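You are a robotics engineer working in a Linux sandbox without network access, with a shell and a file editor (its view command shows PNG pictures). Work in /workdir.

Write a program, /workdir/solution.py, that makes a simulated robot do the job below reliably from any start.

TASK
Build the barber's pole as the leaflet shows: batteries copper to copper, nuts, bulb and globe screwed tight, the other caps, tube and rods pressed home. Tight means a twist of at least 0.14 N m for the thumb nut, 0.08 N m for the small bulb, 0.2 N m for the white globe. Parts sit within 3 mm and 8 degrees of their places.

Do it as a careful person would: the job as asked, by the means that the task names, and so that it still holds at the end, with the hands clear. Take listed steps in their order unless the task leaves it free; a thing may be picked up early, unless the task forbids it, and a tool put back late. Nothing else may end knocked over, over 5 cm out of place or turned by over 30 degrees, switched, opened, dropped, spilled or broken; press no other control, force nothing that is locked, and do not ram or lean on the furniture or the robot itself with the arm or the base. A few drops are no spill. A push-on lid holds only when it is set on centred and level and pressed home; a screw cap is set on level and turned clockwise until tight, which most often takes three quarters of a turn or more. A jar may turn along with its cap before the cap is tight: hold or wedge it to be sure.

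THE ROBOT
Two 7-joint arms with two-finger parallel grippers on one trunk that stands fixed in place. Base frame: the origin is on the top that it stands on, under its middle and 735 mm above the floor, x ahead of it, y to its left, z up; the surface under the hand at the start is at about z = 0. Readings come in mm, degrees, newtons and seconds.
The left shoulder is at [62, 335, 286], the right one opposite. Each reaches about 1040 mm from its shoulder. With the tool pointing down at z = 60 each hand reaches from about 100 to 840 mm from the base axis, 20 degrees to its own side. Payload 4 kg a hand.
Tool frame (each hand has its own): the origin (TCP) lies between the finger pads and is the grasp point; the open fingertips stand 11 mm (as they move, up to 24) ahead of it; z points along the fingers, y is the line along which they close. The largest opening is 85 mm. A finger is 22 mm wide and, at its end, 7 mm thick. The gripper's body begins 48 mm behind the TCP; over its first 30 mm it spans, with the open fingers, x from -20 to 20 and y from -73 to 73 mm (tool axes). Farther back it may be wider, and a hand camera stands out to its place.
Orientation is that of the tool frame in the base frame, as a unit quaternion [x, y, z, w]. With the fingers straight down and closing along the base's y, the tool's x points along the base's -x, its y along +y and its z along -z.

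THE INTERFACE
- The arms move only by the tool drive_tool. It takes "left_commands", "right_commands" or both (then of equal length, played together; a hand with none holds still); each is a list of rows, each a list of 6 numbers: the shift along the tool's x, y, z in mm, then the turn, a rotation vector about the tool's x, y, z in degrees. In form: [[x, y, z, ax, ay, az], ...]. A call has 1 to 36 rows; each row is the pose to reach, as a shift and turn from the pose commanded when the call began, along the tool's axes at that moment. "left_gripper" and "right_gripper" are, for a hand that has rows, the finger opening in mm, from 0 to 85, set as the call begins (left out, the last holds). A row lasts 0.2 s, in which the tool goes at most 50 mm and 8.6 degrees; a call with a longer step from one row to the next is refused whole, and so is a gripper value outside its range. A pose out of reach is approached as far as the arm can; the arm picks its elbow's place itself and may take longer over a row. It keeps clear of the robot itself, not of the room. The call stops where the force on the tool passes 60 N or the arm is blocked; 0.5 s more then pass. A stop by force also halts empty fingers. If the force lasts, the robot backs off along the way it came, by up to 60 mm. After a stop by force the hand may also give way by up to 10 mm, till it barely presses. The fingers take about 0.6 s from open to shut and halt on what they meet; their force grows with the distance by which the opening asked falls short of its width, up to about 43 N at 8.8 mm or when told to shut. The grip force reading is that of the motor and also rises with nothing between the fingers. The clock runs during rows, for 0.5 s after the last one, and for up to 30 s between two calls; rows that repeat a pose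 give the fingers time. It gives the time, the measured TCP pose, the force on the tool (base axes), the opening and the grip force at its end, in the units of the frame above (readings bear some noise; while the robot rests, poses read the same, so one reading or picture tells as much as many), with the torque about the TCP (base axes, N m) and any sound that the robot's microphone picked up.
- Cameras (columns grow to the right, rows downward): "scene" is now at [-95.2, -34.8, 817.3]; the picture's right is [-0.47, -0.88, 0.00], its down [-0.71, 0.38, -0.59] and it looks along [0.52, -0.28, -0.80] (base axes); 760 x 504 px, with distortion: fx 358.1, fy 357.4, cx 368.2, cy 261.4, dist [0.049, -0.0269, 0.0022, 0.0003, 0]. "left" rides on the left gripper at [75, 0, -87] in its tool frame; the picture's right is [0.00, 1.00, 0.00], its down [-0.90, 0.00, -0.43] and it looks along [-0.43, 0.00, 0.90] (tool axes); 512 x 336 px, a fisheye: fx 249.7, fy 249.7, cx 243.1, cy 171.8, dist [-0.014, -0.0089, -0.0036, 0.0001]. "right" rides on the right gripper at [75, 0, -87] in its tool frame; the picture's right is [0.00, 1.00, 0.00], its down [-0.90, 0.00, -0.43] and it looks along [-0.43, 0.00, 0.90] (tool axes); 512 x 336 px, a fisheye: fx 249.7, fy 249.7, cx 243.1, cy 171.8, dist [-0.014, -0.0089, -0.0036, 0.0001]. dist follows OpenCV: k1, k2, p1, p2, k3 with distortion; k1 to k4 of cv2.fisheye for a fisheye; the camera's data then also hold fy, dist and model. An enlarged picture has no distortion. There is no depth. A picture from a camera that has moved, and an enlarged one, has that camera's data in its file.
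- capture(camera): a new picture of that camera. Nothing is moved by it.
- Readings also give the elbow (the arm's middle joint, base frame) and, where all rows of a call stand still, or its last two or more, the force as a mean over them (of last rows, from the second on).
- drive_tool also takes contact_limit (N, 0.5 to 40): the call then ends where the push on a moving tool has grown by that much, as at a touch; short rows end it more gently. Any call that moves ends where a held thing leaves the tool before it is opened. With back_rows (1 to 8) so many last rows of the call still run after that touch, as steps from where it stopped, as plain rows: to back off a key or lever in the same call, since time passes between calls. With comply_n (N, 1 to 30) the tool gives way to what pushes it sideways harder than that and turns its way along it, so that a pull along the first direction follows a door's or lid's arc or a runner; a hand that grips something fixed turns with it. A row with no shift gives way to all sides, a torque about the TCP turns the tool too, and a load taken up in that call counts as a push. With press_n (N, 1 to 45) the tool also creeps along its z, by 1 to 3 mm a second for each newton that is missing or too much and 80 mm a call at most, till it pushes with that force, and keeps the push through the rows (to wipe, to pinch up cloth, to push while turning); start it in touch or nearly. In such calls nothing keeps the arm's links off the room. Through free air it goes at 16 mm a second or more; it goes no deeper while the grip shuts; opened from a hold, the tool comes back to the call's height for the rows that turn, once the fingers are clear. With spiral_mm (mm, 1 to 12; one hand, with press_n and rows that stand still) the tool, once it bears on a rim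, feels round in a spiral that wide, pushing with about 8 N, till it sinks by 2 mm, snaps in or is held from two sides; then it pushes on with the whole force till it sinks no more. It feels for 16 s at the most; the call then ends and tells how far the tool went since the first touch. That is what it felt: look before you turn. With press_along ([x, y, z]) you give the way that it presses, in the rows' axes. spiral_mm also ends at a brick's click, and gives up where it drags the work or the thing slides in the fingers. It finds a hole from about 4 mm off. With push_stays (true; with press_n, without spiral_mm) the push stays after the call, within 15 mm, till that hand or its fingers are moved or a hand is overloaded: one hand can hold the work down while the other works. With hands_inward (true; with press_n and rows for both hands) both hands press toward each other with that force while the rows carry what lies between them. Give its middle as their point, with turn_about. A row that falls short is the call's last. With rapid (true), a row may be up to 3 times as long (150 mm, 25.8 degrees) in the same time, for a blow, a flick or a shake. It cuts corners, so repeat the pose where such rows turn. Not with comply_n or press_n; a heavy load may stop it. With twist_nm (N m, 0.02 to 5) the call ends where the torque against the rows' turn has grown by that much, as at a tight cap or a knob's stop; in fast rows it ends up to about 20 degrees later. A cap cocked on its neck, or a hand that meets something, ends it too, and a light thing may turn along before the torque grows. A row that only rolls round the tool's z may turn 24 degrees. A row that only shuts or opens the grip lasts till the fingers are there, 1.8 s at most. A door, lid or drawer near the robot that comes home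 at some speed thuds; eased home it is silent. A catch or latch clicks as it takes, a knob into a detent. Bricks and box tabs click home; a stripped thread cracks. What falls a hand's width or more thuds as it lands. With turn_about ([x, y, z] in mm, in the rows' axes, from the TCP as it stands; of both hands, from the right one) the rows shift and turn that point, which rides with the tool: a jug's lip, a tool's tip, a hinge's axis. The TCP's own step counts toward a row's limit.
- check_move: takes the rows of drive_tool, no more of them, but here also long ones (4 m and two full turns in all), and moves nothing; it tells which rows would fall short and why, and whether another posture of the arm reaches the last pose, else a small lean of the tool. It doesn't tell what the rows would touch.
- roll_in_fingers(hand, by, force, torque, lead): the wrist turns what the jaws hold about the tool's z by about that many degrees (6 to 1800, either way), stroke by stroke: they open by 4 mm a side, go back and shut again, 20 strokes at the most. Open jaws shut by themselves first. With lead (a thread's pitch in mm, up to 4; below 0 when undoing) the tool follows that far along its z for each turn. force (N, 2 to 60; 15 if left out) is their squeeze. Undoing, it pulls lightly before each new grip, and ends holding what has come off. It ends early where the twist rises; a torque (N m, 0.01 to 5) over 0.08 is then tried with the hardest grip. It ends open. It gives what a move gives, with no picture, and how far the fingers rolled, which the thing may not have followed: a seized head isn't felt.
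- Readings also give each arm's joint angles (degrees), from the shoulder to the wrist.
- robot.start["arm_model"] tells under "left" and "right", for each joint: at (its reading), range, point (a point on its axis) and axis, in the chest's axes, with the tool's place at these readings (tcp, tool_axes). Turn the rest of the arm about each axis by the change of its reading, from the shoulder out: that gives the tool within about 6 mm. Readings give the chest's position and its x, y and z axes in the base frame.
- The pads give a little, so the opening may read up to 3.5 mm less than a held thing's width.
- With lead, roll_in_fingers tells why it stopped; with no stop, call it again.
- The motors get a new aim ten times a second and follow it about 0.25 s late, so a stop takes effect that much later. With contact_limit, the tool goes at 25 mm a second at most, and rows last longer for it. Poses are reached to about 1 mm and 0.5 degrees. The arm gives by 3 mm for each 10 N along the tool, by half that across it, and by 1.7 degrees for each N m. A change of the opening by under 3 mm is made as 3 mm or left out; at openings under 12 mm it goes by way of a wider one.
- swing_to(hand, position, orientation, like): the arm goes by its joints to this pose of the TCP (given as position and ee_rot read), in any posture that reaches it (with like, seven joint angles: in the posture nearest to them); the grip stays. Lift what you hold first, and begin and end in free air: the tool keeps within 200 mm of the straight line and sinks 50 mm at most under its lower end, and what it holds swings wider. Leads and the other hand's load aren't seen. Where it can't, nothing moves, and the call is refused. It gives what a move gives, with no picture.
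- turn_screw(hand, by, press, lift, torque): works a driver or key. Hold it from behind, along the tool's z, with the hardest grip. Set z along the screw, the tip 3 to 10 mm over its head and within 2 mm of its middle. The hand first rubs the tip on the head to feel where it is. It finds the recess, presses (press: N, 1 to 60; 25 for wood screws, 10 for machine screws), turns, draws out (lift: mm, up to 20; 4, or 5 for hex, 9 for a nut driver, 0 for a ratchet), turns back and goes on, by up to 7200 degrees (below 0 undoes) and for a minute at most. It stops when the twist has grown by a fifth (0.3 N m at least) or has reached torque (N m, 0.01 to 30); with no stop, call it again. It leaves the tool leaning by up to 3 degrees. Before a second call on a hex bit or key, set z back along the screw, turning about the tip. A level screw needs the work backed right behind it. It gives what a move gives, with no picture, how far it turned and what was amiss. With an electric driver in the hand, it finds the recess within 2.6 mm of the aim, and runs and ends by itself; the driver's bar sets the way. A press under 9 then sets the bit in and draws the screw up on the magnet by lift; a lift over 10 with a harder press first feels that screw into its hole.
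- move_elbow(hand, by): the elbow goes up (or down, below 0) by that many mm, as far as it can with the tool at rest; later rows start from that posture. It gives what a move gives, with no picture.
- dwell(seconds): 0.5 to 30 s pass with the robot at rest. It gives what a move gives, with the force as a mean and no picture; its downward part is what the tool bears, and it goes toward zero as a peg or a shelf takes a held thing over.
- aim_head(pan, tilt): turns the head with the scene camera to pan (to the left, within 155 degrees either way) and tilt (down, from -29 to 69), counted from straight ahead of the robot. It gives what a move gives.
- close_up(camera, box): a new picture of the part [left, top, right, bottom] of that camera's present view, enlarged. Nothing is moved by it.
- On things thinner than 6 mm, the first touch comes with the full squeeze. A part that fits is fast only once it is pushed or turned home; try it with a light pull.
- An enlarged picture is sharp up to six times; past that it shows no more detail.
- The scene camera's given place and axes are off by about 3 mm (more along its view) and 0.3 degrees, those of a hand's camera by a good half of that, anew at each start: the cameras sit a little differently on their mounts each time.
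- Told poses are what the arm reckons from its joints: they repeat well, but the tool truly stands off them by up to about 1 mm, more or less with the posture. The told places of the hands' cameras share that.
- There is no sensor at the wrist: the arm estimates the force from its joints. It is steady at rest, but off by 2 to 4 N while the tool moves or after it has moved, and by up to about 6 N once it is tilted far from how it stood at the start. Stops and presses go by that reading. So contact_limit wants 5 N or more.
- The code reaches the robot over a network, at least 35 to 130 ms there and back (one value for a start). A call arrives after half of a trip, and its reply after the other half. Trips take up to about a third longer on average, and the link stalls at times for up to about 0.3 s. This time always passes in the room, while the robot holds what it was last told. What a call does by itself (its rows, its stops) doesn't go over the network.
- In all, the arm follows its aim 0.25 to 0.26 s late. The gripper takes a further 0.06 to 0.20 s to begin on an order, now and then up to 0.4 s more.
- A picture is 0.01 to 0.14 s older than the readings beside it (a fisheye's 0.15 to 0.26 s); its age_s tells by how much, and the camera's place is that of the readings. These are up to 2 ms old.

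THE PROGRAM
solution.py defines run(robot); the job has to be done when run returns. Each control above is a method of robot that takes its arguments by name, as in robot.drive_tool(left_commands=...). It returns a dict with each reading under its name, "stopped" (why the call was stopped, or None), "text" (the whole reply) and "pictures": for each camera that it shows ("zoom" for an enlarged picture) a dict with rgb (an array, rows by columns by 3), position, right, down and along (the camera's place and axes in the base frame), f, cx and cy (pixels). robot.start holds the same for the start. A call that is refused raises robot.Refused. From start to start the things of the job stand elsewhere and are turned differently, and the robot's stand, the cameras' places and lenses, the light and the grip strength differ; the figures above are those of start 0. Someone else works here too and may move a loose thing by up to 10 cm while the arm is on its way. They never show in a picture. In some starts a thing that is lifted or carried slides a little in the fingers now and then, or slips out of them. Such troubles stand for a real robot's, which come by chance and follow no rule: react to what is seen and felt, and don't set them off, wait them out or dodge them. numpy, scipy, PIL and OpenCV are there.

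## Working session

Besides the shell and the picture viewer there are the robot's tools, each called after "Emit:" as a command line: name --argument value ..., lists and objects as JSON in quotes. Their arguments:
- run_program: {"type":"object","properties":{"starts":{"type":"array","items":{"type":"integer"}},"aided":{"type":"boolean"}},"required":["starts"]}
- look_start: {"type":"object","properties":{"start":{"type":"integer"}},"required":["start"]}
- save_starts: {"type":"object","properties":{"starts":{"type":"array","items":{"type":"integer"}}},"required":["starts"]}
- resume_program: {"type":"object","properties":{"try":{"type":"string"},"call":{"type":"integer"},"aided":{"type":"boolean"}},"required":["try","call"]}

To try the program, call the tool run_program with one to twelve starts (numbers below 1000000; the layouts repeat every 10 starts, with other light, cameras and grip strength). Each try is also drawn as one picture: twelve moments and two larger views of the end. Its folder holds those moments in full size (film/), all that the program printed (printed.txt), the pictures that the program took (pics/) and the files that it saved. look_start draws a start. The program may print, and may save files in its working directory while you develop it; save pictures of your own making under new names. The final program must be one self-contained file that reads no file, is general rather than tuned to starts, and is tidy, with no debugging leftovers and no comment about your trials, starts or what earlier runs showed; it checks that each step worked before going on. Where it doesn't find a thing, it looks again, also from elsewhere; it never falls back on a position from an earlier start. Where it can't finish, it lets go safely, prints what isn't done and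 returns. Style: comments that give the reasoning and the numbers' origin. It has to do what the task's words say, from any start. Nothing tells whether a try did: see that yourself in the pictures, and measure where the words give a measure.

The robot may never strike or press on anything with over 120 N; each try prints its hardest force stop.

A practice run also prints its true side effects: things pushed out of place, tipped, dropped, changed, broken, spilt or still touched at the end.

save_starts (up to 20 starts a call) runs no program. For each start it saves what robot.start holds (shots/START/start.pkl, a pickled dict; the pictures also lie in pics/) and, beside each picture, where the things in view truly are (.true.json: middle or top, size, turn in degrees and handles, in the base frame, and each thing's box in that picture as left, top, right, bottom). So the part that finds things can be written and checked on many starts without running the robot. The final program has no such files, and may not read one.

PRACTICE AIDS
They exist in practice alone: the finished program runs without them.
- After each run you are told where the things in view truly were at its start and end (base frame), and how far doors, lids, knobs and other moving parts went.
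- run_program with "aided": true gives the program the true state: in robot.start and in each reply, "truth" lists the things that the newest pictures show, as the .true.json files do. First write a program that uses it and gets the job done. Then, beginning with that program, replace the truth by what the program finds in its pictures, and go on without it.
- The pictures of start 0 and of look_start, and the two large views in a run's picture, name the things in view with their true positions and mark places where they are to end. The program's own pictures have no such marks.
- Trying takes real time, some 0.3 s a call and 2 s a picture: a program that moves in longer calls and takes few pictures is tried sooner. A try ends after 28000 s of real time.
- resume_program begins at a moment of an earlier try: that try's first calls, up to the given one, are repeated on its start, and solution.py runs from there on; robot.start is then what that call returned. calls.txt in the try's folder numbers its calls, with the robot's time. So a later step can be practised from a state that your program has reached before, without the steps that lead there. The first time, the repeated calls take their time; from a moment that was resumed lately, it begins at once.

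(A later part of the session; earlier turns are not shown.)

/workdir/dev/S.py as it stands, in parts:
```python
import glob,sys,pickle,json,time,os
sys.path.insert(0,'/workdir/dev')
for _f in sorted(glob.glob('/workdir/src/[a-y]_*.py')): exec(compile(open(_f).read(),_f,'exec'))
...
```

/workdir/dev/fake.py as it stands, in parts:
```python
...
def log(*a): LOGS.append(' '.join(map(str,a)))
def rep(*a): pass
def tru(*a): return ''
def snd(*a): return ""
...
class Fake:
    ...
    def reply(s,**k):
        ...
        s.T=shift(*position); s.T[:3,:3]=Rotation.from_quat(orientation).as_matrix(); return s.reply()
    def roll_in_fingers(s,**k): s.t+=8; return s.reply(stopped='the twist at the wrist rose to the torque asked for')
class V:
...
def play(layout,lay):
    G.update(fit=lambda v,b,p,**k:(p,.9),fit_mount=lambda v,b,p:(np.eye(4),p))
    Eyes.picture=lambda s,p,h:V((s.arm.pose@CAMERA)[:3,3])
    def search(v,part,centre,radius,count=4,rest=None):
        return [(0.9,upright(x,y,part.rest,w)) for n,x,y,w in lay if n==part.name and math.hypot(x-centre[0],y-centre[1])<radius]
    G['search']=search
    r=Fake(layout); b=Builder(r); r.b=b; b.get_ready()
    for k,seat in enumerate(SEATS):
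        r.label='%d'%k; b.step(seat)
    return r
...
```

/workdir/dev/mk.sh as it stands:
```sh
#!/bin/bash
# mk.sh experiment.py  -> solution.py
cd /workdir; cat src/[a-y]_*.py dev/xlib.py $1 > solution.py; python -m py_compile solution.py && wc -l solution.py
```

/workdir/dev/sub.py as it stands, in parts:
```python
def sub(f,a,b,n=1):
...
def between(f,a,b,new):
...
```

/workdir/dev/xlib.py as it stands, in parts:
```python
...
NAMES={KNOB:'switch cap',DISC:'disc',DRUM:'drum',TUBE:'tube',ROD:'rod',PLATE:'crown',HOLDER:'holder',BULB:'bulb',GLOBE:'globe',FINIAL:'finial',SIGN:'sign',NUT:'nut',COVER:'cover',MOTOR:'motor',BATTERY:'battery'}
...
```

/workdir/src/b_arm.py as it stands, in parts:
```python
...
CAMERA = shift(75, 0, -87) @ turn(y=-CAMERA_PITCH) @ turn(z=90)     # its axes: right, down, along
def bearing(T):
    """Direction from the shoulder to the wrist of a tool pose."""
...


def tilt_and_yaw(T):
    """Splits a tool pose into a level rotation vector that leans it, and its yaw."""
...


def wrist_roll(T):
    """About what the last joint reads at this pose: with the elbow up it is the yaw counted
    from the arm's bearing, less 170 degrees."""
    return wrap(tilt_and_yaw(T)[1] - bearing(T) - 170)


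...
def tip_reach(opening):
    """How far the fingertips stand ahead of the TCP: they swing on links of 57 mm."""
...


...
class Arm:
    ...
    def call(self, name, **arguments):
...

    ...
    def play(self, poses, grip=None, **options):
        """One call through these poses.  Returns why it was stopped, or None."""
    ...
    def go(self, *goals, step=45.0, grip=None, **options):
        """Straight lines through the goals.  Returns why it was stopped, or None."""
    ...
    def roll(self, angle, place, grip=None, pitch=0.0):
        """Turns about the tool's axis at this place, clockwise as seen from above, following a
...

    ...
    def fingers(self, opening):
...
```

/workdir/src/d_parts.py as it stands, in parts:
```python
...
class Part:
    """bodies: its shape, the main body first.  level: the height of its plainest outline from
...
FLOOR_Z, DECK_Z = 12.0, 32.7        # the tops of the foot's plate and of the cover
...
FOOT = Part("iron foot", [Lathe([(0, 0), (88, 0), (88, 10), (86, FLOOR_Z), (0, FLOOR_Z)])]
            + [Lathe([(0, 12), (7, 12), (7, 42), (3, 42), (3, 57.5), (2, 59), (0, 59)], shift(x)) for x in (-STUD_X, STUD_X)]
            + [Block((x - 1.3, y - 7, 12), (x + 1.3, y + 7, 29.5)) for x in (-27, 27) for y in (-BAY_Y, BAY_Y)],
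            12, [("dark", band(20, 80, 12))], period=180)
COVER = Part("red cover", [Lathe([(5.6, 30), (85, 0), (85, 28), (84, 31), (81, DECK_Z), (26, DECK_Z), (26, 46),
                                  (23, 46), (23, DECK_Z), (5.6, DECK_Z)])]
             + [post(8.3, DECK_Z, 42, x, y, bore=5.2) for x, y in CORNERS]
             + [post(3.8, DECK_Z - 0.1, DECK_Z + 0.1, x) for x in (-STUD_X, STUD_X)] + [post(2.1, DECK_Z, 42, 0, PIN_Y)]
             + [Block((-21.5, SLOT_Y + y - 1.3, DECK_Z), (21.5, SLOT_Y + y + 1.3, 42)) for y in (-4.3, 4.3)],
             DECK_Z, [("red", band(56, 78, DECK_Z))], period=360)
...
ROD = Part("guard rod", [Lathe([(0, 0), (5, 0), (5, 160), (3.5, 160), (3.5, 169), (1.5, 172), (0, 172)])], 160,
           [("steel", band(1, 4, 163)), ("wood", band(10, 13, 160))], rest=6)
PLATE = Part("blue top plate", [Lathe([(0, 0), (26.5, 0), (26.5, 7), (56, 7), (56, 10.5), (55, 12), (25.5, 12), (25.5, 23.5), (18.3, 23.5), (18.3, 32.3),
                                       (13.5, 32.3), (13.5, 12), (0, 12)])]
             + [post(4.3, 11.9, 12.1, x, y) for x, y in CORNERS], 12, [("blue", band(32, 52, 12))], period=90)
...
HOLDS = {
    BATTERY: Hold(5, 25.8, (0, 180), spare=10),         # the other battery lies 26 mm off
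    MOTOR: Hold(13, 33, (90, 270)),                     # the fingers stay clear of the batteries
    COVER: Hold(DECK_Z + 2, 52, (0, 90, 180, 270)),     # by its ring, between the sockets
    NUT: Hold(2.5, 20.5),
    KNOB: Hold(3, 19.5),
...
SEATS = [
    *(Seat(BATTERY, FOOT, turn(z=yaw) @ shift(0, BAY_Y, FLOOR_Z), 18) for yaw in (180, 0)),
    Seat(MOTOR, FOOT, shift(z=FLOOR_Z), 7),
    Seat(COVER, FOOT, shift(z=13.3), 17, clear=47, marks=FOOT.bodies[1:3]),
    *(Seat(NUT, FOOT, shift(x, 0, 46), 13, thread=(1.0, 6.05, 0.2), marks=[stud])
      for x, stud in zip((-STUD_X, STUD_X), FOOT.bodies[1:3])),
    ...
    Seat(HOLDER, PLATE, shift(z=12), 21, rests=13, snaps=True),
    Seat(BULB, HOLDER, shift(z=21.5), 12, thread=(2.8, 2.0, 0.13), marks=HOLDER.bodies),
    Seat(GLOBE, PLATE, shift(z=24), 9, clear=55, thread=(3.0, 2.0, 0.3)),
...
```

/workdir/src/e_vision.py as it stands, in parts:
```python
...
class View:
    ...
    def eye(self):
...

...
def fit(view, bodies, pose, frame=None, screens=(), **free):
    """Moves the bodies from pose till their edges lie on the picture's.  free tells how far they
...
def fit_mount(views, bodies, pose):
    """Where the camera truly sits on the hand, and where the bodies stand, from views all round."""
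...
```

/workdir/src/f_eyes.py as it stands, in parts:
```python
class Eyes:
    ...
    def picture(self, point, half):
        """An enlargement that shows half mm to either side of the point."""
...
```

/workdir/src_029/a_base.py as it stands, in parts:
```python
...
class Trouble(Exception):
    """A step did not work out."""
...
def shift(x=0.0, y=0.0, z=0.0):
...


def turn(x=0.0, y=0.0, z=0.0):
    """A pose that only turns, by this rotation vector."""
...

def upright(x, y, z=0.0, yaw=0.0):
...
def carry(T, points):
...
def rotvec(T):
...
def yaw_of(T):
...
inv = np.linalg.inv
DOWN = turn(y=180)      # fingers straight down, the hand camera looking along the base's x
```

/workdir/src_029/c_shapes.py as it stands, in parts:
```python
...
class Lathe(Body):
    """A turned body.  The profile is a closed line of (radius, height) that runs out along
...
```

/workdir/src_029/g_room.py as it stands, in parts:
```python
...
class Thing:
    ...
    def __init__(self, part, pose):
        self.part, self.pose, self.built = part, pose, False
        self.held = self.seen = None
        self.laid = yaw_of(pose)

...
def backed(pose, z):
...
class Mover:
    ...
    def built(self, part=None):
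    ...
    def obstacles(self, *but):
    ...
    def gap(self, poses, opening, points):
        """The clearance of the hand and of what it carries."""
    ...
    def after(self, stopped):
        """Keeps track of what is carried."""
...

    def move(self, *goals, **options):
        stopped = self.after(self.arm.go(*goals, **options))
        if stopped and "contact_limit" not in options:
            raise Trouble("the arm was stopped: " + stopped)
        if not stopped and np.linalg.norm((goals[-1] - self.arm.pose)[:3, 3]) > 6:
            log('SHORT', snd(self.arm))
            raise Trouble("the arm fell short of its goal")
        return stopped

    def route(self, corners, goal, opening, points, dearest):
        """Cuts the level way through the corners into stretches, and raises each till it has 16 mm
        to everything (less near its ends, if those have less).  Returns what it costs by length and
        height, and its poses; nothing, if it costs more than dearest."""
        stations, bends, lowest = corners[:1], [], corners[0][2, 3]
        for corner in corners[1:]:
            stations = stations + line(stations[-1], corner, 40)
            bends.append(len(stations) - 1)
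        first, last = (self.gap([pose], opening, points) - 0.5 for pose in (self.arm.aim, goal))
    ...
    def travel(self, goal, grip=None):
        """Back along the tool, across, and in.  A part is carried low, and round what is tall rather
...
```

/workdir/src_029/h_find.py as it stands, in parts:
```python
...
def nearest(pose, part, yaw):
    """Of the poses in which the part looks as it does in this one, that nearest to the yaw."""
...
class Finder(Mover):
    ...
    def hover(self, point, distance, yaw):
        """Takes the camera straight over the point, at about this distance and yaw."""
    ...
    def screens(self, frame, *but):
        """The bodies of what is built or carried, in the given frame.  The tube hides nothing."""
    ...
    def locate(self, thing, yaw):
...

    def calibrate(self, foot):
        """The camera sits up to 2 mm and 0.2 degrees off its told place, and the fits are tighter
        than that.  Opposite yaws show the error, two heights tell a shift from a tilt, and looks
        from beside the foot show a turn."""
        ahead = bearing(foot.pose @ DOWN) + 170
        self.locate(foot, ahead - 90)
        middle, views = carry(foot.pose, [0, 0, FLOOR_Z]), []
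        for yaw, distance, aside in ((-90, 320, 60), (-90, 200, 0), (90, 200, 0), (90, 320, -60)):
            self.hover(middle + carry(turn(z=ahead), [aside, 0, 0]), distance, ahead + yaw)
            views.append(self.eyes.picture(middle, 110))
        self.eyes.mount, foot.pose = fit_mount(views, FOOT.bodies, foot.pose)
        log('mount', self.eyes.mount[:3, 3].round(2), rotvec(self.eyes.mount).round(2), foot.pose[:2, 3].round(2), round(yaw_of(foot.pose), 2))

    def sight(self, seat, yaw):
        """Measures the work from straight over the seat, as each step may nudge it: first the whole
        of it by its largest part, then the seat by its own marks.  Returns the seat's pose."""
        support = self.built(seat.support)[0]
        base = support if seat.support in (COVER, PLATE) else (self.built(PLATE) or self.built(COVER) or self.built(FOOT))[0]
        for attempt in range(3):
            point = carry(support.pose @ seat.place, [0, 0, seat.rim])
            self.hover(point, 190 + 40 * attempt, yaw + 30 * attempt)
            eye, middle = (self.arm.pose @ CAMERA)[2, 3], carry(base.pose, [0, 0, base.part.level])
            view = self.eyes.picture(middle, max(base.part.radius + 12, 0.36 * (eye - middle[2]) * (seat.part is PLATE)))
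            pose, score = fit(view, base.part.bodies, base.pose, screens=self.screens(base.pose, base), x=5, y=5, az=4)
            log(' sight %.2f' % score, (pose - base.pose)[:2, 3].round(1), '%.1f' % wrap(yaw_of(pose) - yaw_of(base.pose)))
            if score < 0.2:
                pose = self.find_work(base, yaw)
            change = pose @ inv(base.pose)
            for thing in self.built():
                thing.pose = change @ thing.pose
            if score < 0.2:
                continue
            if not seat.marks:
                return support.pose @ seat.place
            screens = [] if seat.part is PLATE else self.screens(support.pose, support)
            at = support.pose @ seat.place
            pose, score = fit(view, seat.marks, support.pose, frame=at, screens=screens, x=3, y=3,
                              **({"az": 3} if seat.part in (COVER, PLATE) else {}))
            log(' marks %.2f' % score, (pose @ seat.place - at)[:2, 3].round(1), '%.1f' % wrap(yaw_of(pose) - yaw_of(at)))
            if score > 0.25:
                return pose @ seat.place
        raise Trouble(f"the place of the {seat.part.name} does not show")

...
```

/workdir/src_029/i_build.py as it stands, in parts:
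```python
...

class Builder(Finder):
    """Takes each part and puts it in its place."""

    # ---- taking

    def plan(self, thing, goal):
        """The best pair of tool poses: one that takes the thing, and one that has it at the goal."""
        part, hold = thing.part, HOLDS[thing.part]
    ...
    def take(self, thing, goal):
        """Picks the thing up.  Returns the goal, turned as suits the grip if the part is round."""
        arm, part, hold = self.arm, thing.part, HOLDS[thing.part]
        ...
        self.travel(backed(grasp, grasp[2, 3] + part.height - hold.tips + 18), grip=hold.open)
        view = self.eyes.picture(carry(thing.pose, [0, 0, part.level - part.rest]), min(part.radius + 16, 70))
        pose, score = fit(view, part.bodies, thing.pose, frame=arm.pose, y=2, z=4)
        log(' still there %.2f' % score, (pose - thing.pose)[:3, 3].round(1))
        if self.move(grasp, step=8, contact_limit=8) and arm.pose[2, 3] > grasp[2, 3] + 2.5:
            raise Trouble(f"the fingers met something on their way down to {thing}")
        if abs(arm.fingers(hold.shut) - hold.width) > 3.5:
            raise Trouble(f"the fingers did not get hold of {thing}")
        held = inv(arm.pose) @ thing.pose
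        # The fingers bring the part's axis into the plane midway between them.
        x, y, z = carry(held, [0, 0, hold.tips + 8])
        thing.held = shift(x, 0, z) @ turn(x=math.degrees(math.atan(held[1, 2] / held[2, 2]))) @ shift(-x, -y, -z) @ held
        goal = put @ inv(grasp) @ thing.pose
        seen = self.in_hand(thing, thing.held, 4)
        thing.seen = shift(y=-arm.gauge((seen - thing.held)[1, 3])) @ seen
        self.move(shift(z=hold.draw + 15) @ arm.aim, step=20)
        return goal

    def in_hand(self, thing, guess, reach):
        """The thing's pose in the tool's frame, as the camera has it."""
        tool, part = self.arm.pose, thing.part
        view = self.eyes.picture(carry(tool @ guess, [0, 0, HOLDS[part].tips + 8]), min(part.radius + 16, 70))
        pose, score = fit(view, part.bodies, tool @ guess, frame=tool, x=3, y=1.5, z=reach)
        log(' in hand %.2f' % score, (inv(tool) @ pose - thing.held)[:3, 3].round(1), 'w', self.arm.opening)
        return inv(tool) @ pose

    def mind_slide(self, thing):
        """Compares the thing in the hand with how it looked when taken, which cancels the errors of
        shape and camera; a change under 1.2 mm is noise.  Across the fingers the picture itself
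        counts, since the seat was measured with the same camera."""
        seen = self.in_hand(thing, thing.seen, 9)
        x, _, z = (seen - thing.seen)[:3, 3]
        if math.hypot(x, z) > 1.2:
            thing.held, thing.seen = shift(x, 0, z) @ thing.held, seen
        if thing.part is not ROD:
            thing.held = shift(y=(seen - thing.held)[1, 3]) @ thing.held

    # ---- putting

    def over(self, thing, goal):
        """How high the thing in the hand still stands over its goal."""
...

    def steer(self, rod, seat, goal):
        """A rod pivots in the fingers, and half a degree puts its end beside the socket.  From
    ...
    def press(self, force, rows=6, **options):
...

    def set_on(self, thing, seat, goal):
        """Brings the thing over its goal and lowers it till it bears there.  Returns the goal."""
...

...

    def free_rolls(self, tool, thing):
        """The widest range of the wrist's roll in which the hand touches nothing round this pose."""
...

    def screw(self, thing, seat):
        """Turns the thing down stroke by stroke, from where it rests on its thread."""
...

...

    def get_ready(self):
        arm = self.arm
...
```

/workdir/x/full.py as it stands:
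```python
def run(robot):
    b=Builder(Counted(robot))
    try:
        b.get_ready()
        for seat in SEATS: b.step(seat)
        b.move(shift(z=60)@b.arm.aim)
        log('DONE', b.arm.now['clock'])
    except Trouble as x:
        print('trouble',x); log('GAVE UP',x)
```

```bash
cd /workdir; cat > /tmp/p2.py <<'E'
import sys; sys.path.insert(0,'/workdir/dev')
from sub import *
between('h_find.py','    def calibrate(self, foot):','    def sight(','''    def calibrate(self, foot):
        """The camera sits up to 2 mm and 0.2 degrees off its place on the hand, and the fits are
        tighter than that.  With the tool over the foot, opposite yaws show the error, two heights
        tell a shift from a tilt, and looks from beside the foot show a turn."""
        ahead = bearing(foot.pose @ DOWN) + 170
        self.locate(foot, ahead - 90)
        middle, points, views = carry(foot.pose, [0, 0, FLOOR_Z]), self.obstacles(), []
        for yaw, height, aside in ((-90, 240, 60), (-90, 240, 0), (-90, 120, 0), (90, 120, 0), (90, 240, 0), (90, 240, -60)):
            pose = shift(*middle) @ turn(z=ahead) @ shift(aside, 0, height) @ turn(z=yaw) @ DOWN
            while self.gap([pose], self.arm.opening, points) < 20:
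                pose = shift(z=15) @ pose
            self.travel(pose)
            views.append(self.eyes.picture(middle, 110))
        self.eyes.mount, foot.pose = fit_mount(views, FOOT.bodies, foot.pose)
        log('mount', (inv(CAMERA)@self.eyes.mount)[:3, 3].round(2), rotvec(inv(CAMERA)@self.eyes.mount).round(2), foot.pose[:2, 3].round(2), round(yaw_of(foot.pose), 2))

    def base_of(self, seat):
        """The largest part of the work that shows from over the seat."""
        return (self.built(seat.support) if seat.support is COVER else self.built(PLATE) or self.built(COVER) or self.built(FOOT))[0]

''')
sub('h_find.py','''        support = self.built(seat.support)[0]
        base = support if seat.support in (COVER, PLATE) else (self.built(PLATE) or self.built(COVER) or self.built(FOOT))[0]
''','''        support, base = self.built(seat.support)[0], self.base_of(seat)
        top = max(thing.pose[2, 3] + thing.part.height for thing in self.built())
''')
sub('h_find.py','self.hover(point, 190 + 40 * attempt, yaw + 30 * attempt)','self.hover(point, max(190, top + 130 - point[2]) + 40 * attempt, yaw + 30 * attempt)')
# ---- move
between('g_room.py','    def move(self, *goals','    def route(','''    def move(self, *goals, **options):
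        """Goes through the goals, and once more to the last if the arm has ended beside it."""
        for way in (goals, goals[-1:]):
            stopped = self.after(self.arm.go(*way, **options))
            if stopped and "contact_limit" not in options:
                raise Trouble("the arm was stopped: " + stopped)
            if stopped or np.linalg.norm((goals[-1] - self.arm.pose)[:3, 3]) < 4:
                return stopped
            log('SHORT', (self.arm.pose - goals[-1])[:3, 3].round(1), snd(self.arm))
        raise Trouble("the arm fell short of its goal")

''')
sub('g_room.py','''        self.part, self.pose, self.built = part, pose, False
''','''        self.part, self.pose = part, pose
        self.seated = self.built = False        # let go in its place; found right there
''')
# ---- take
between('i_build.py','        view = self.eyes.picture(carry(thing.pose, [0, 0, part.level - part.rest])','    # ---- putting','''        view = self.eyes.picture(carry(thing.pose, [0, 0, part.level - part.rest]), min(part.radius + 16, 70))
        pose, score = fit(view, part.bodies, thing.pose, frame=level(arm.pose), y=2, z=4)
        log(' still there %.2f' % score, (pose - thing.pose)[:3, 3].round(1))
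        if score < 0.3:
            raise Trouble(f"{thing} is no longer where it was")
        if self.move(grasp, step=8, contact_limit=8) and arm.pose[2, 3] > grasp[2, 3] + 2.5:
            raise Trouble(f"the fingers met something on their way down to {thing}")
        if abs(arm.fingers(hold.shut) - hold.width) > 3.5:
            raise Trouble(f"the fingers did not get hold of {thing}")
        held = inv(arm.pose) @ thing.pose
        # The fingers bring the part's axis into the plane midway between them.
        x, y, z = carry(held, [0, 0, hold.tips + 8])
        thing.held = shift(x, 0, z) @ turn(x=math.degrees(math.atan(held[1, 2] / held[2, 2]))) @ shift(-x, -y, -z) @ held
        goal = put @ inv(grasp) @ thing.pose
        thing.seen = self.in_hand(thing, thing.held, 4)[0]
        self.move(shift(z=hold.draw + 15) @ arm.aim, step=20)
        return goal

    def in_hand(self, thing, guess, reach):
        """The thing's pose in the tool's frame as the camera has it, and the fit's score.  Only
        sideways and up or down is it free: the camera cannot tell its distance as finely."""
        tool, part = self.arm.pose, thing.part
        bodies, height = (ROD_TOP, 160) if part is ROD else (part.bodies, HOLDS[part].tips + 8)
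        view = self.eyes.picture(carry(tool @ guess, [0, 0, height]), min(part.radius + 16, 70) + reach - 4)
        pose, score = fit(view, bodies, tool @ guess, frame=level(tool), y=1.5, z=reach)
        log(' in hand %.2f' % score, (inv(tool) @ pose - thing.held)[:3, 3].round(1), 'w', self.arm.opening)
        return inv(tool) @ pose, score

    def mind_slide(self, thing):
        """Compares the thing in the hand with how it looked when taken, which cancels the errors of
        shape and camera; a change under 1.2 mm is noise."""
        seen, score = self.in_hand(thing, thing.seen, 9)
        x, _, z = (seen - thing.seen)[:3, 3]
        if score > 0.35 and math.hypot(x, z) > 1.2:
            log(' SLID', round(x, 1), round(z, 1))
            thing.held, thing.seen = shift(x, 0, z) @ thing.held, seen

''')
sub('b_arm.py','def wrist_roll(T):','''def level(T):
    """The tool's pose without its lean."""
    return upright(*T[:3, 3], tilt_and_yaw(T)[1]) @ DOWN


def wrist_roll(T):''')
sub('d_parts.py','PLATE = Part("blue top plate"','ROD_TOP = [Lathe([(0, 150), (5, 150), *ROD.bodies[0].profile[2:]])]      # what shows of it over the fingers\nPLATE = Part("blue top plate"')
sub('d_parts.py','thread=(2.8, 2.0, 0.13)','thread=(2.8, 2.0, 0.12)')
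between('i_build.py','    def set_on(','    def free_rolls(','''    def check_work(self, seat):
        """Looks past the part in the hand whether the work still stands where it was measured."""
        base = self.base_of(seat)
        view = self.eyes.picture(carry(base.pose, [0, 0, base.part.level]), base.part.radius + 12)
        pose, score = fit(view, base.part.bodies, base.pose, screens=self.screens(base.pose, base), x=5, y=5)
        log(' work %.2f' % score, (pose - base.pose)[:2, 3].round(1))
        return pose, score

    def set_on(self, thing, seat, goal):
        """Brings the thing over its goal and lowers it till it bears there.  If it comes to stand on
        the rim, it is set down again in rings round that place: sliding it about under a push would
        bend the work's push fits open.  Returns the goal."""
        self.travel(shift(z=seat.clear + 14) @ goal @ inv(thing.held))
        self.mind_slide(thing)
        self.check_work(seat)
        for x, y in PECKS[:5 if thing.part is ROD else None]:
            if thing.part is ROD:
                self.move(shift(z=seat.rim + 14) @ goal @ inv(thing.held), step=15)
                goal = self.steer(thing, seat, goal)
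                x, y = x / 2, y / 2
            tool = goal @ shift(x, y) @ inv(thing.held)
            if self.over(thing, goal) > seat.clear + 8 > seat.rim + 8:
                self.move(shift(z=seat.clear + 5) @ tool, shift(z=seat.rim + 5) @ tool, step=5, contact_limit=8)
            elif self.over(thing, goal) > seat.rim + 8:
                self.move(shift(z=seat.rim + 5) @ tool)
            else:
                self.move(shift(z=4) @ self.arm.aim, shift(z=self.over(thing, goal) + 4) @ tool)
            self.move(shift(z=seat.rests - 2.5) @ tool, step=2, contact_limit=6)
            rep(self.arm, thing.held, goal, 'touch')
            if self.over(thing, goal) < seat.rests + 2.5:
                return goal
        raise Trouble(f"{thing} does not go into its place")

    def push_home(self, thing, goal):
        """Push fits take up to 24 N, and the force reads up to 6 N off."""
        for force in (16, 24, 32):
            if "snap" not in self.arm.heard:
                self.press(force)
                rep(self.arm, thing.held, goal, 'press%d' % force)
        if "snap" not in self.arm.heard:
            raise Trouble(f"{thing} does not snap in")

    def ease(self):
        """After a push the arm's aim lies deeper than the tool, by some 0.4 mm for each newton."""
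        for _ in range(2):
            if self.arm.force[2] > 6:
                self.arm.play([shift(z=0.4 * (self.arm.force[2] - 1)) @ self.arm.aim])
                self.arm.aim = self.arm.pose

    def let_go(self, thing):
        self.ease()
        rep(self.arm, thing.held, thing.pose, 'eased')
        thing.pose, thing.held = self.arm.pose @ thing.held, None
        self.arm.fingers(HOLDS[thing.part].width + 9)

''')
sub('i_build.py','''class Builder(Finder):''','''# Where a part is tried, from its measured place: the tightest fit takes it from 0.7 mm off.
PECKS = [(radius * math.cos(a), radius * math.sin(a)) for radius, count in ((0, 1), (1.2, 6), (2.4, 10))
         for a in np.linspace(0, 2 * np.pi, count, endpoint=False)]


class Builder(Finder):''')
between('i_build.py','    def screw(self, thing, seat):','    def get_ready(','''    def screw(self, thing, seat, afresh):
        """Turns the thing down from where it rests on its thread, till it is tight."""
        arm, hold = self.arm, HOLDS[thing.part]
        pitch, turns, twist = seat.thread
        tool = upright(*thing.pose[:3, 3]) @ shift(z=hold.tips + seat.rests * afresh) @ DOWN @ shift(z=-tip_reach(hold.width))
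        low, high = self.free_rolls(tool, thing)
        log(' rolls', low, high)
        self.move(tool @ turn(z=wrist_roll(tool) - wrist_roll(arm.aim)), grip=hold.width + 9)
        place = tool[:3, 3]
        if afresh and turns > 3:    # long strokes with a hard grip are quick, but too rough for the top of the pole
            quick = (turns - 0.3) * 360
            strokes = math.ceil(quick / (high - low))
            for _ in range(strokes):
                arm.roll(wrist_roll(arm.pose) - (low + high + quick / strokes) / 2, place, grip=hold.width + 9)
                arm.roll(quick / strokes, place, grip=hold.shut, pitch=pitch)
                place = place - [0, 0, pitch * quick / strokes / 360]
            rep(arm, inv(tool) @ thing.pose, thing.pose, 'turned')
            arm.fingers(hold.width + 9)
        arm.roll(wrist_roll(arm.pose) - min(high, (low + high) / 2 + 60), place)
        for _ in range(6):
            stopped = arm.call("roll_in_fingers", hand="right", by=400, force=15, torque=twist, lead=pitch)
            rep(arm, inv(tool) @ thing.pose, thing.pose, 'roll t%.0f' % arm.now['clock'])
            # A rub can raise the twist once.  Tight is what then hardly turns on, but for the give of the pads.
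            if stopped and "torque" in stopped and arm.now["fingers rolled"] < 25:
                return
        raise Trouble(f"{thing} does not come tight")

    def inspect(self, thing):
        """Draws back, and looks whether the thing sits at its goal."""
        arm, part, goal = self.arm, thing.part, thing.pose
        self.move(backed(arm.aim, goal[2, 3] + part.height + 45))
        view = self.eyes.picture(carry(goal, [0, 0, max(part.height - 20, part.height / 2)]), part.radius + 20)
        pose, score = fit(view, part.bodies, goal, frame=level(arm.pose), screens=self.screens(goal, thing), y=2, z=9)
        log(' inspect %.2f' % score, (pose - goal)[:3, 3].round(1), tru(arm, rep.name, goal), arm.heard.replace('None', '').split())

    def mount(self, thing, seat):
        arm, support = self.arm, self.built(seat.support)[0]
        afresh = not thing.seated
        if afresh:
            if self.carried:
                yaw = yaw_of(thing.pose)
                goal = self.sight(seat, tilt_and_yaw(arm.aim)[1])
                goal = nearest(goal, thing.part, yaw) if thing.part.period else upright(*goal[:3, 3], yaw)
            else:
                rough = nearest(support.pose @ seat.place, thing.part, thing.laid)
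                goal = self.sight(seat, tilt_and_yaw(self.plan(thing, rough)[1])[1])
                goal = self.take(thing, nearest(goal, thing.part, thing.laid))
            arm.heard = ""
            goal = self.set_on(thing, seat, goal)
            if seat.snaps:
                self.push_home(thing, goal)
            self.let_go(thing)
            thing.pose, thing.seated = goal, True
        if seat.thread:
            self.screw(thing, seat, afresh)
        self.inspect(thing)
        thing.built = True

    def step(self, seat):
        thing = next(thing for thing in self.things if thing.part is seat.part and not thing.built)
        rep.name = NAMES[thing.part]
        for attempt in range(4):
            log('==', SEATS.index(seat), thing, '#%d t%.0f' % (self.arm.robot.n, self.arm.now['clock']))
            try:
                return self.mount(thing, seat)
            except Trouble as trouble:
                log('TROUBLE', trouble, thing.pose[:3, 3].round(), tru(self.arm, rep.name, thing.pose))
                print(trouble)
                self.ease()
                if not self.carried:
                    self.arm.fingers(HOLDS[thing.part].open + 6)
                    if not thing.seated:
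                        thing.pose = upright(*thing.pose[:2, 3], thing.part.rest, yaw_of(thing.pose))
                self.arm.go(shift(z=seat.clear + 15 if self.carried else 40) @ self.arm.aim, step=20)
        raise Trouble(f"{thing} could not be put in its place")

''')
sub('/workdir/dev/fake.py',"return s.reply(stopped='the twist at the wrist rose to the torque asked for')","return s.reply(stopped='the twist at the wrist rose to the torque asked for',**{'fingers rolled':5})")
sub('/workdir/dev/fake.py',"fit_mount=lambda v,b,p:(np.eye(4),p)","fit_mount=lambda v,b,p:(CAMERA,p)")
E
python /tmp/p2.py; cd dev; nproc; (python fake.py 0 1 2 & python fake.py 3 4 5 & python fake.py 6 7 & python fake.py 8 9; wait) 2>&1 | cut -c1-260
```

```text
2
8 cpu 23 sim 659 calls 318 {'3': 6, '4': 5, '5': 6, '6': 6, '7': 5, '9': 0, '10': 4, '11': 6, '12': 6, '13': 6, '15': 6, '16': 6, '17': 0, '18': 5, '19': 0}
    rolls -140 140 | rolls -140 140 | rolls -140 140 | rolls -140 140 | plan 114 lean 32 rolls -14 26 | plan 113 lean 32 rolls -14 26 | plan 112 lean 32 rolls -14 26
9 cpu 31 sim 674 calls 322 {'3': 6, '4': 5, '5': 5, '6': 6, '7': 5, '9': 0, '10': 4, '11': 8, '12': 6, '13': 6, '15': 6, '16': 6, '17': 0, '18': 5, '19': 0}
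    rolls -140 140 | rolls -140 140 | plan 32 lean 8 rolls 43 40 | plan 31 lean 8 rolls 43 40 | plan 31 lean 8 rolls 43 40 | rolls -140 140 | rolls -140 140 | plan 116 lean 32 rolls -34 27 | plan 115 lean 32 rolls -34 27 | plan 113 lean 32 rolls -34 27
6 cpu 25 sim 673 calls 320 {'3': 6, '4': 6, '5': 6, '9': 0, '10': 4, '11': 6, '12': 6, '13': 6, '15': 6, '16': 6, '17': 0, '18': 5, '19': 0}
    rolls -140 140 | rolls -140 140 | rolls -140 140 | rolls -140 140 | plan 114 lean 32 rolls -11 23 | plan 113 lean 32 rolls -11 23 | plan 112 lean 32 rolls -11 23
7 cpu 29 sim 670 calls 319 {'3': 6, '4': 5, '5': 5, '6': 6, '7': 5, '9': 0, '10': 6, '11': 6, '12': 8, '13': 6, '15': 6, '16': 6, '17': 0, '18': 5, '19': 0, '19 unreach': 1}
    rolls -140 140 | rolls -140 140 | rolls -140 140 | rolls -140 140 | plan 115 lean 32 rolls -36 15 | plan 114 lean 32 rolls -36 15 | plan 112 lean 32 rolls -36 15
3 cpu 25 sim 666 calls 319 {'3': 6, '4': 6, '5': 6, '9': 0, '10': 4, '11': 8, '12': 6, '13': 6, '15': 6, '16': 6, '17': 0, '18': 5, '19': 0}
    rolls -140 140 | rolls -140 140 | rolls -140 140 | rolls -140 140 | plan 113 lean 32 rolls 2 23 | plan 112 lean 32 rolls 2 23 | plan 111 lean 32 rolls 2 23
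4 cpu 28 sim 675 calls 320 {'1': 6, '3': 6, '4': 5, '5': 5, '6': 6, '7': 5, '9': 0, '10': 6, '11': 6, '12': 6, '13': 6, '15': 6, '16': 6, '17': 0, '18': 5, '19': 0}
    rolls -140 140 | rolls -140 140 | plan 58 lean 8 rolls -72 140 | plan 59 lean 8 rolls 63 140 | plan 57 lean 8 rolls 63 140 | rolls -140 140 | rolls -140 140 | plan 114 lean 32 rolls -11 28 | plan 113 lean 32 rolls -11 28 | plan 112 lean 32 rolls -11 28
5 cpu 13 sim 679 calls 321 {'1': 0, '3': 6, '4': 6, '5': 6, '9': 0, '10': 4, '11': 6, '12': 6, '13': 6, '16': 6, '17': 0, '19': 0}
    plan 57 lean 8 rolls -28 129 | plan 58 lean 8 rolls -28 129 | plan 53 lean 8 rolls -28 129 | plan 68 lean 16 rolls -33 -63 | plan 63 lean 16 rolls -33 -63 | plan 62 lean 16 rolls -33 -63 | rolls -140 140 | rolls -140 140 | rolls -140 140 | rolls -140 140 |
0 cpu 24 sim 676 calls 321 {'3': 6, '4': 5, '5': 6, '6': 6, '7': 5, '9': 0, '10': 1, '11': 8, '12': 6, '13': 6, '15': 6, '16': 6, '17': 0, '18': 5, '19': 0}
    rolls -140 140 | rolls -140 140 | plan 70 lean 0 rolls 45 141 | plan 70 lean 0 rolls 55 141 | plan 67 lean 0 rolls 55 141 | rolls -140 140 | rolls -140 140 | plan 115 lean 32 rolls -16 31 | plan 114 lean 32 rolls -16 31 | plan 112 lean 32 rolls -16 31
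1 cpu 31 sim 670 calls 320 {'3': 6, '4': 5, '5': 6, '6': 6, '7': 5, '9': 0, '10': 1, '11': 8, '12': 6, '13': 8, '15': 6, '16': 6, '17': 0, '18': 5, '19': 0}
    rolls -140 140 | rolls -140 140 | plan 32 lean 8 rolls 63 62 | plan 32 lean 8 rolls 63 62 | plan 32 lean 8 rolls 63 62 | plan 66 lean 16 rolls 15 15 | plan 65 lean 16 rolls 15 15 | plan 69 lean 16 rolls 15 15 | plan 70 lean 0 rolls -105 -144 | plan 67 lean
2 cpu 13 sim 675 calls 320 {'1': 6, '3': 6, '4': 5, '5': 5, '6': 6, '7': 5, '9': 0, '10': 7, '11': 6, '12': 6, '13': 8, '15': 6, '16': 6, '17': 0, '18': 5, '19': 0}
    rolls -140 140 | rolls -140 140 | plan 55 lean 16 rolls 34 34 | plan 55 lean 16 rolls 34 34 | plan 55 lean 16 rolls 34 34 | rolls -140 140 | rolls -140 140 | plan 115 lean 32 rolls -21 21 | plan 113 lean 32 rolls -21 21 | plan 112 lean 32 rolls -21 21
```

```bash
cd /workdir; grep -B3 -E 'TIGHT|UNREACH' /tmp/fake5.log | cut -c1-150 | head -70; grep -B3 -E 'TIGHT|UNREACH' /tmp/fake7.log | cut -c1-150 | tail -20
```

```text
  travel 52 [88, 88, 103, 103, 118, 118, 103, 103, 88, 88] 75
 in hand 0.90 [ 0. -0.  0.] w 25.8
 work 0.90 [0. 0.]
    TIGHT 0.0 [ 442. -233.   62.] w 35 False ['battery']
--
  travel 162 [197, 197, 212, 212, 227, 227, 362, 362] 357
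 in hand 0.90 [0. 0. 0.] w 58.8
 work 0.90 [0. 0.]
    TIGHT 0.0 [ 482. -213.  207.] w 68 False ['striped drum']
--
 steer 0.90 0.90 [-2.5 -0. ] [ 2.2 -1.1]
 steer 0.90 0.90 [-2.5  0. ] [ 2.2 -1.1]
 steer 0.90 0.90 [-2.5 -0. ] [ 2.2 -1.1]
    TIGHT 4.2 [ 434. -211.  218.] w 19 False ['clear tube']
--
 in hand 0.90 [0. 0. 0.] w 60
 work 0.90 [0. 0.]
 rolls -140 140
    TIGHT 0.0 [ 482. -213.  285.] w 69 False ['bulb']
--
  travel 74 [84, 84, 144, 144, 159, 159, 144, 144, 129, 129] 112
 in hand 0.90 [ 0.  0. -0.] w 60
 work 0.90 [0. 0.]
    TIGHT 0.3 [ 541. -158.   97.] w 69 False ['sign']
    TIGHT 0.0 [ 371. -172.  207.] w 68 False ['striped drum']
--
 in hand 0.90 [ 0. -0.  0.] w 60
 work 0.90 [0. 0.]
 rolls -140 140
    TIGHT 0.0 [ 371. -172.  285.] w 69 False ['bulb']
--
 close look sign [(0.9, [189.3, 249.3], 110.0)]
 plan 112 lean 32 rolls -36 15
  travel 163 [163, 85] 85
    UNREACH [221. 261.  86.] roll -34 span 726
    UNREACH [221. 261.  86.] roll -34 span 726
 still there 0.90 [0. 0. 0.]
    UNREACH [219. 260.  83.] roll -34 span 725
    UNREACH [216. 259.  76.] roll -35 span 721
--
  travel 74 [84, 84, 99, 99, 114, 114, 129, 129, 114, 114] 112
 in hand 0.90 [-0.  0.  0.] w 60
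 work 0.90 [0. 0.]
    TIGHT 0.3 [ 437. -125.   97.] w 69 False ['sign']
```

```bash
cd /workdir; dev/mk.sh x/full.py
```

```text
1433 solution.py
```

Emit:
run_program --starts '[61,63,64]' --aided true

```text
start 61: the program ran to its end; ended at 1774 s after 498 calls; force stops 0; side effects: none; picture: runs/031_start61/film.png
truly, at the start (base frame, mm): iron pole foot middle [436.0, -248.0, 30.0], turned 140.0 degrees; gear motor middle [606.0, -224.0, 24.0], turned 136.0 degrees; round battery middle [649.0, -601.0, 19.0], turned 132.0 degrees; round battery middle [688.0, -566.0, 19.0], turned 132.0 degrees; red pole cover middle [571.0, -430.0, 23.0], turned 119.0 degrees; striped drum middle [293.0, -307.0, 70.0], turned 120.0 degrees; open sign middle [217.0, 137.0, 25.0], turned 126.0 degrees; thumb nut middle [677.0, -270.0, 7.0], turned 168.0 degrees; thumb nut middle [693.0, -326.0, 7.0], turned 125.0 degrees; ribbed switch cap middle [324.0, 94.0, 8.0], turned 123.0 degrees; drive disc middle [763.0, -457.0, 15.0], turned 157.0 degrees; clear tube middle [156.0, -254.0, 80.0], turned 162.0 degrees; guard rod middle [202.0, -74.0, 92.0], turned 134.0 degrees; guard rod middle [174.0, -45.0, 92.0], turned 134.0 degrees; guard rod middle [146.0, -16.0, 92.0], turned 134.0 degrees; guard rod middle [118.0, 12.0, 92.0], turned 134.0 degrees
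truly, at the end (base frame, mm): iron pole foot middle [436.0, -248.0, 30.0], turned 140.0 degrees; gear motor middle [437.0, -248.0, 36.0], turned 139.0 degrees; round battery middle [409.0, -279.0, 25.0], turned 140.0 degrees; round battery middle [463.0, -217.0, 25.0], turned -40.0 degrees; red pole cover middle [438.0, -248.0, 37.0], turned 139.0 degrees; striped drum middle [437.0, -247.0, 125.0], turned 118.0 degrees; open sign middle [217.0, 137.0, 25.0], turned 126.0 degrees; thumb nut middle [485.0, -290.0, 53.0], turned 146.0 degrees; thumb nut middle [387.0, -207.0, 53.0], turned 135.0 degrees; ribbed switch cap middle [396.0, -297.0, 54.0], turned 76.0 degrees; drive disc middle [437.0, -248.0, 66.0], turned 176.0 degrees; clear tube middle [438.0, -247.0, 127.0], turned 41.0 degrees; guard rod middle [463.0, -269.0, 132.0], turned 99.0 degrees; guard rod middle [416.0, -273.0, 132.0], turned 94.0 degrees; guard rod middle [460.0, -221.0, 133.0], turned 94.0 degrees; guard rod middle [412.0, -225.0, 132.0], turned 155.0 degrees
the fingers did not get hold of the thumb nut
the bulb does not come tight
the bulb does not come tight
the bulb does not come tight
the bulb does not come tight
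trouble the bulb could not be put in its place

start 63: the program ran to its end; ended at 683 s after 198 calls; force stops 0; side effects: none; picture: runs/031_start63/film.png
truly, at the start (base frame, mm): iron pole foot middle [406.0, -203.0, 30.0], turned 133.0 degrees; gear motor middle [640.0, -184.0, 24.0], turned 158.0 degrees; round battery middle [720.0, -504.0, 19.0], turned 153.0 degrees; round battery middle [743.0, -458.0, 19.0], turned 153.0 degrees; red pole cover middle [536.0, -370.0, 23.0], turned 136.0 degrees; striped drum middle [287.0, -300.0, 70.0], turned 159.0 degrees; open sign middle [206.0, 148.0, 25.0], turned 152.0 degrees; thumb nut middle [588.0, -220.0, 7.0], turned 102.0 degrees; thumb nut middle [623.0, -256.0, 7.0], turned 148.0 degrees; ribbed switch cap middle [271.0, 187.0, 8.0], turned 146.0 degrees; drive disc middle [723.0, -252.0, 15.0], turned 142.0 degrees; clear tube middle [171.0, -157.0, 80.0], turned 169.0 degrees; guard rod middle [148.0, 25.0, 92.0], turned 132.0 degrees; guard rod middle [121.0, 55.0, 92.0], turned 132.0 degrees; guard rod middle [94.0, 84.0, 92.0], turned 132.0 degrees; guard rod middle [67.0, 114.0, 92.0], turned 132.0 degrees
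truly, at the end (base frame, mm): iron pole foot middle [407.0, -203.0, 30.0], turned 134.0 degrees; gear motor middle [406.0, -203.0, 36.0], turned 134.0 degrees; round battery middle [377.0, -231.0, 25.0], turned 134.0 degrees; round battery middle [438.0, -174.0, 25.0], turned -46.0 degrees; red pole cover middle [408.0, -203.0, 37.0], turned 133.0 degrees; striped drum middle [287.0, -300.0, 70.0], turned 159.0 degrees; open sign middle [206.0, 148.0, 25.0], turned 152.0 degrees; thumb nut middle [588.0, -220.0, 7.0], turned 102.0 degrees; thumb nut middle [451.0, -249.0, 53.0], turned 22.0 degrees; ribbed switch cap middle [271.0, 187.0, 8.0], turned 146.0 degrees; drive disc middle [723.0, -252.0, 15.0], turned 142.0 degrees; clear tube middle [171.0, -157.0, 80.0], turned 169.0 degrees; guard rod middle [148.0, 25.0, 92.0], turned 132.0 degrees; guard rod middle [121.0, 55.0, 92.0], turned 132.0 degrees; guard rod middle [94.0, 84.0, 92.0], turned 132.0 degrees; guard rod middle [67.0, 114.0, 92.0], turned 132.0 degrees
the thumb nut slipped out of the fingers
the thumb nut slipped out of the fingers
the thumb nut does not come tight
the thumb nut does not come tight
trouble the thumb nut could not be put in its place

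start 64: the program ran to its end; ended at 357 s after 241 calls; force stops 0; side effects: pole motor is still touched; picture: runs/031_start64/film.png
truly, at the start (base frame, mm): iron pole foot middle [412.0, -197.0, 30.0], turned 141.0 degrees; gear motor middle [552.0, -117.0, 24.0], turned 124.0 degrees; round battery middle [656.0, -542.0, 19.0], turned 130.0 degrees; round battery middle [696.0, -509.0, 19.0], turned 130.0 degrees; red pole cover middle [543.0, -394.0, 23.0], turned 126.0 degrees; striped drum middle [258.0, -115.0, 70.0], turned 129.0 degrees; open sign middle [216.0, 158.0, 25.0], turned 135.0 degrees; thumb nut middle [678.0, -180.0, 7.0], turned 127.0 degrees; thumb nut middle [714.0, -379.0, 7.0], turned 112.0 degrees; ribbed switch cap middle [279.0, 202.0, 8.0], turned 139.0 degrees; drive disc middle [752.0, -327.0, 15.0], turned 170.0 degrees; clear tube middle [171.0, -139.0, 80.0], turned 123.0 degrees; guard rod middle [180.0, -17.0, 92.0], turned 129.0 degrees; guard rod middle [155.0, 14.0, 92.0], turned 129.0 degrees; guard rod middle [130.0, 46.0, 92.0], turned 129.0 degrees; guard rod middle [105.0, 77.0, 92.0], turned 129.0 degrees
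truly, at the end (base frame, mm): iron pole foot middle [412.0, -197.0, 30.0], turned 141.0 degrees; gear motor middle [413.0, -194.0, 61.0], turned 141.0 degrees; round battery middle [385.0, -229.0, 25.0], turned 141.0 degrees; round battery middle [437.0, -164.0, 25.0], turned -39.0 degrees; red pole cover middle [543.0, -394.0, 23.0], turned 126.0 degrees; striped drum middle [258.0, -115.0, 70.0], turned 129.0 degrees; open sign middle [216.0, 158.0, 25.0], turned 135.0 degrees; thumb nut middle [678.0, -180.0, 7.0], turned 127.0 degrees; thumb nut middle [714.0, -379.0, 7.0], turned 112.0 degrees; ribbed switch cap middle [279.0, 202.0, 8.0], turned 139.0 degrees; drive disc middle [752.0, -327.0, 15.0], turned 170.0 degrees; clear tube middle [171.0, -139.0, 80.0], turned 123.0 degrees; guard rod middle [180.0, -17.0, 92.0], turned 129.0 degrees; guard rod middle [155.0, 14.0, 92.0], turned 129.0 degrees; guard rod middle [130.0, 46.0, 92.0], turned 129.0 degrees; guard rod middle [105.0, 77.0, 92.0], turned 129.0 degrees
the motor does not go into its place
the motor does not go into its place
the motor does not go into its place
the motor does not go into its place
trouble the motor could not be put in its place
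```

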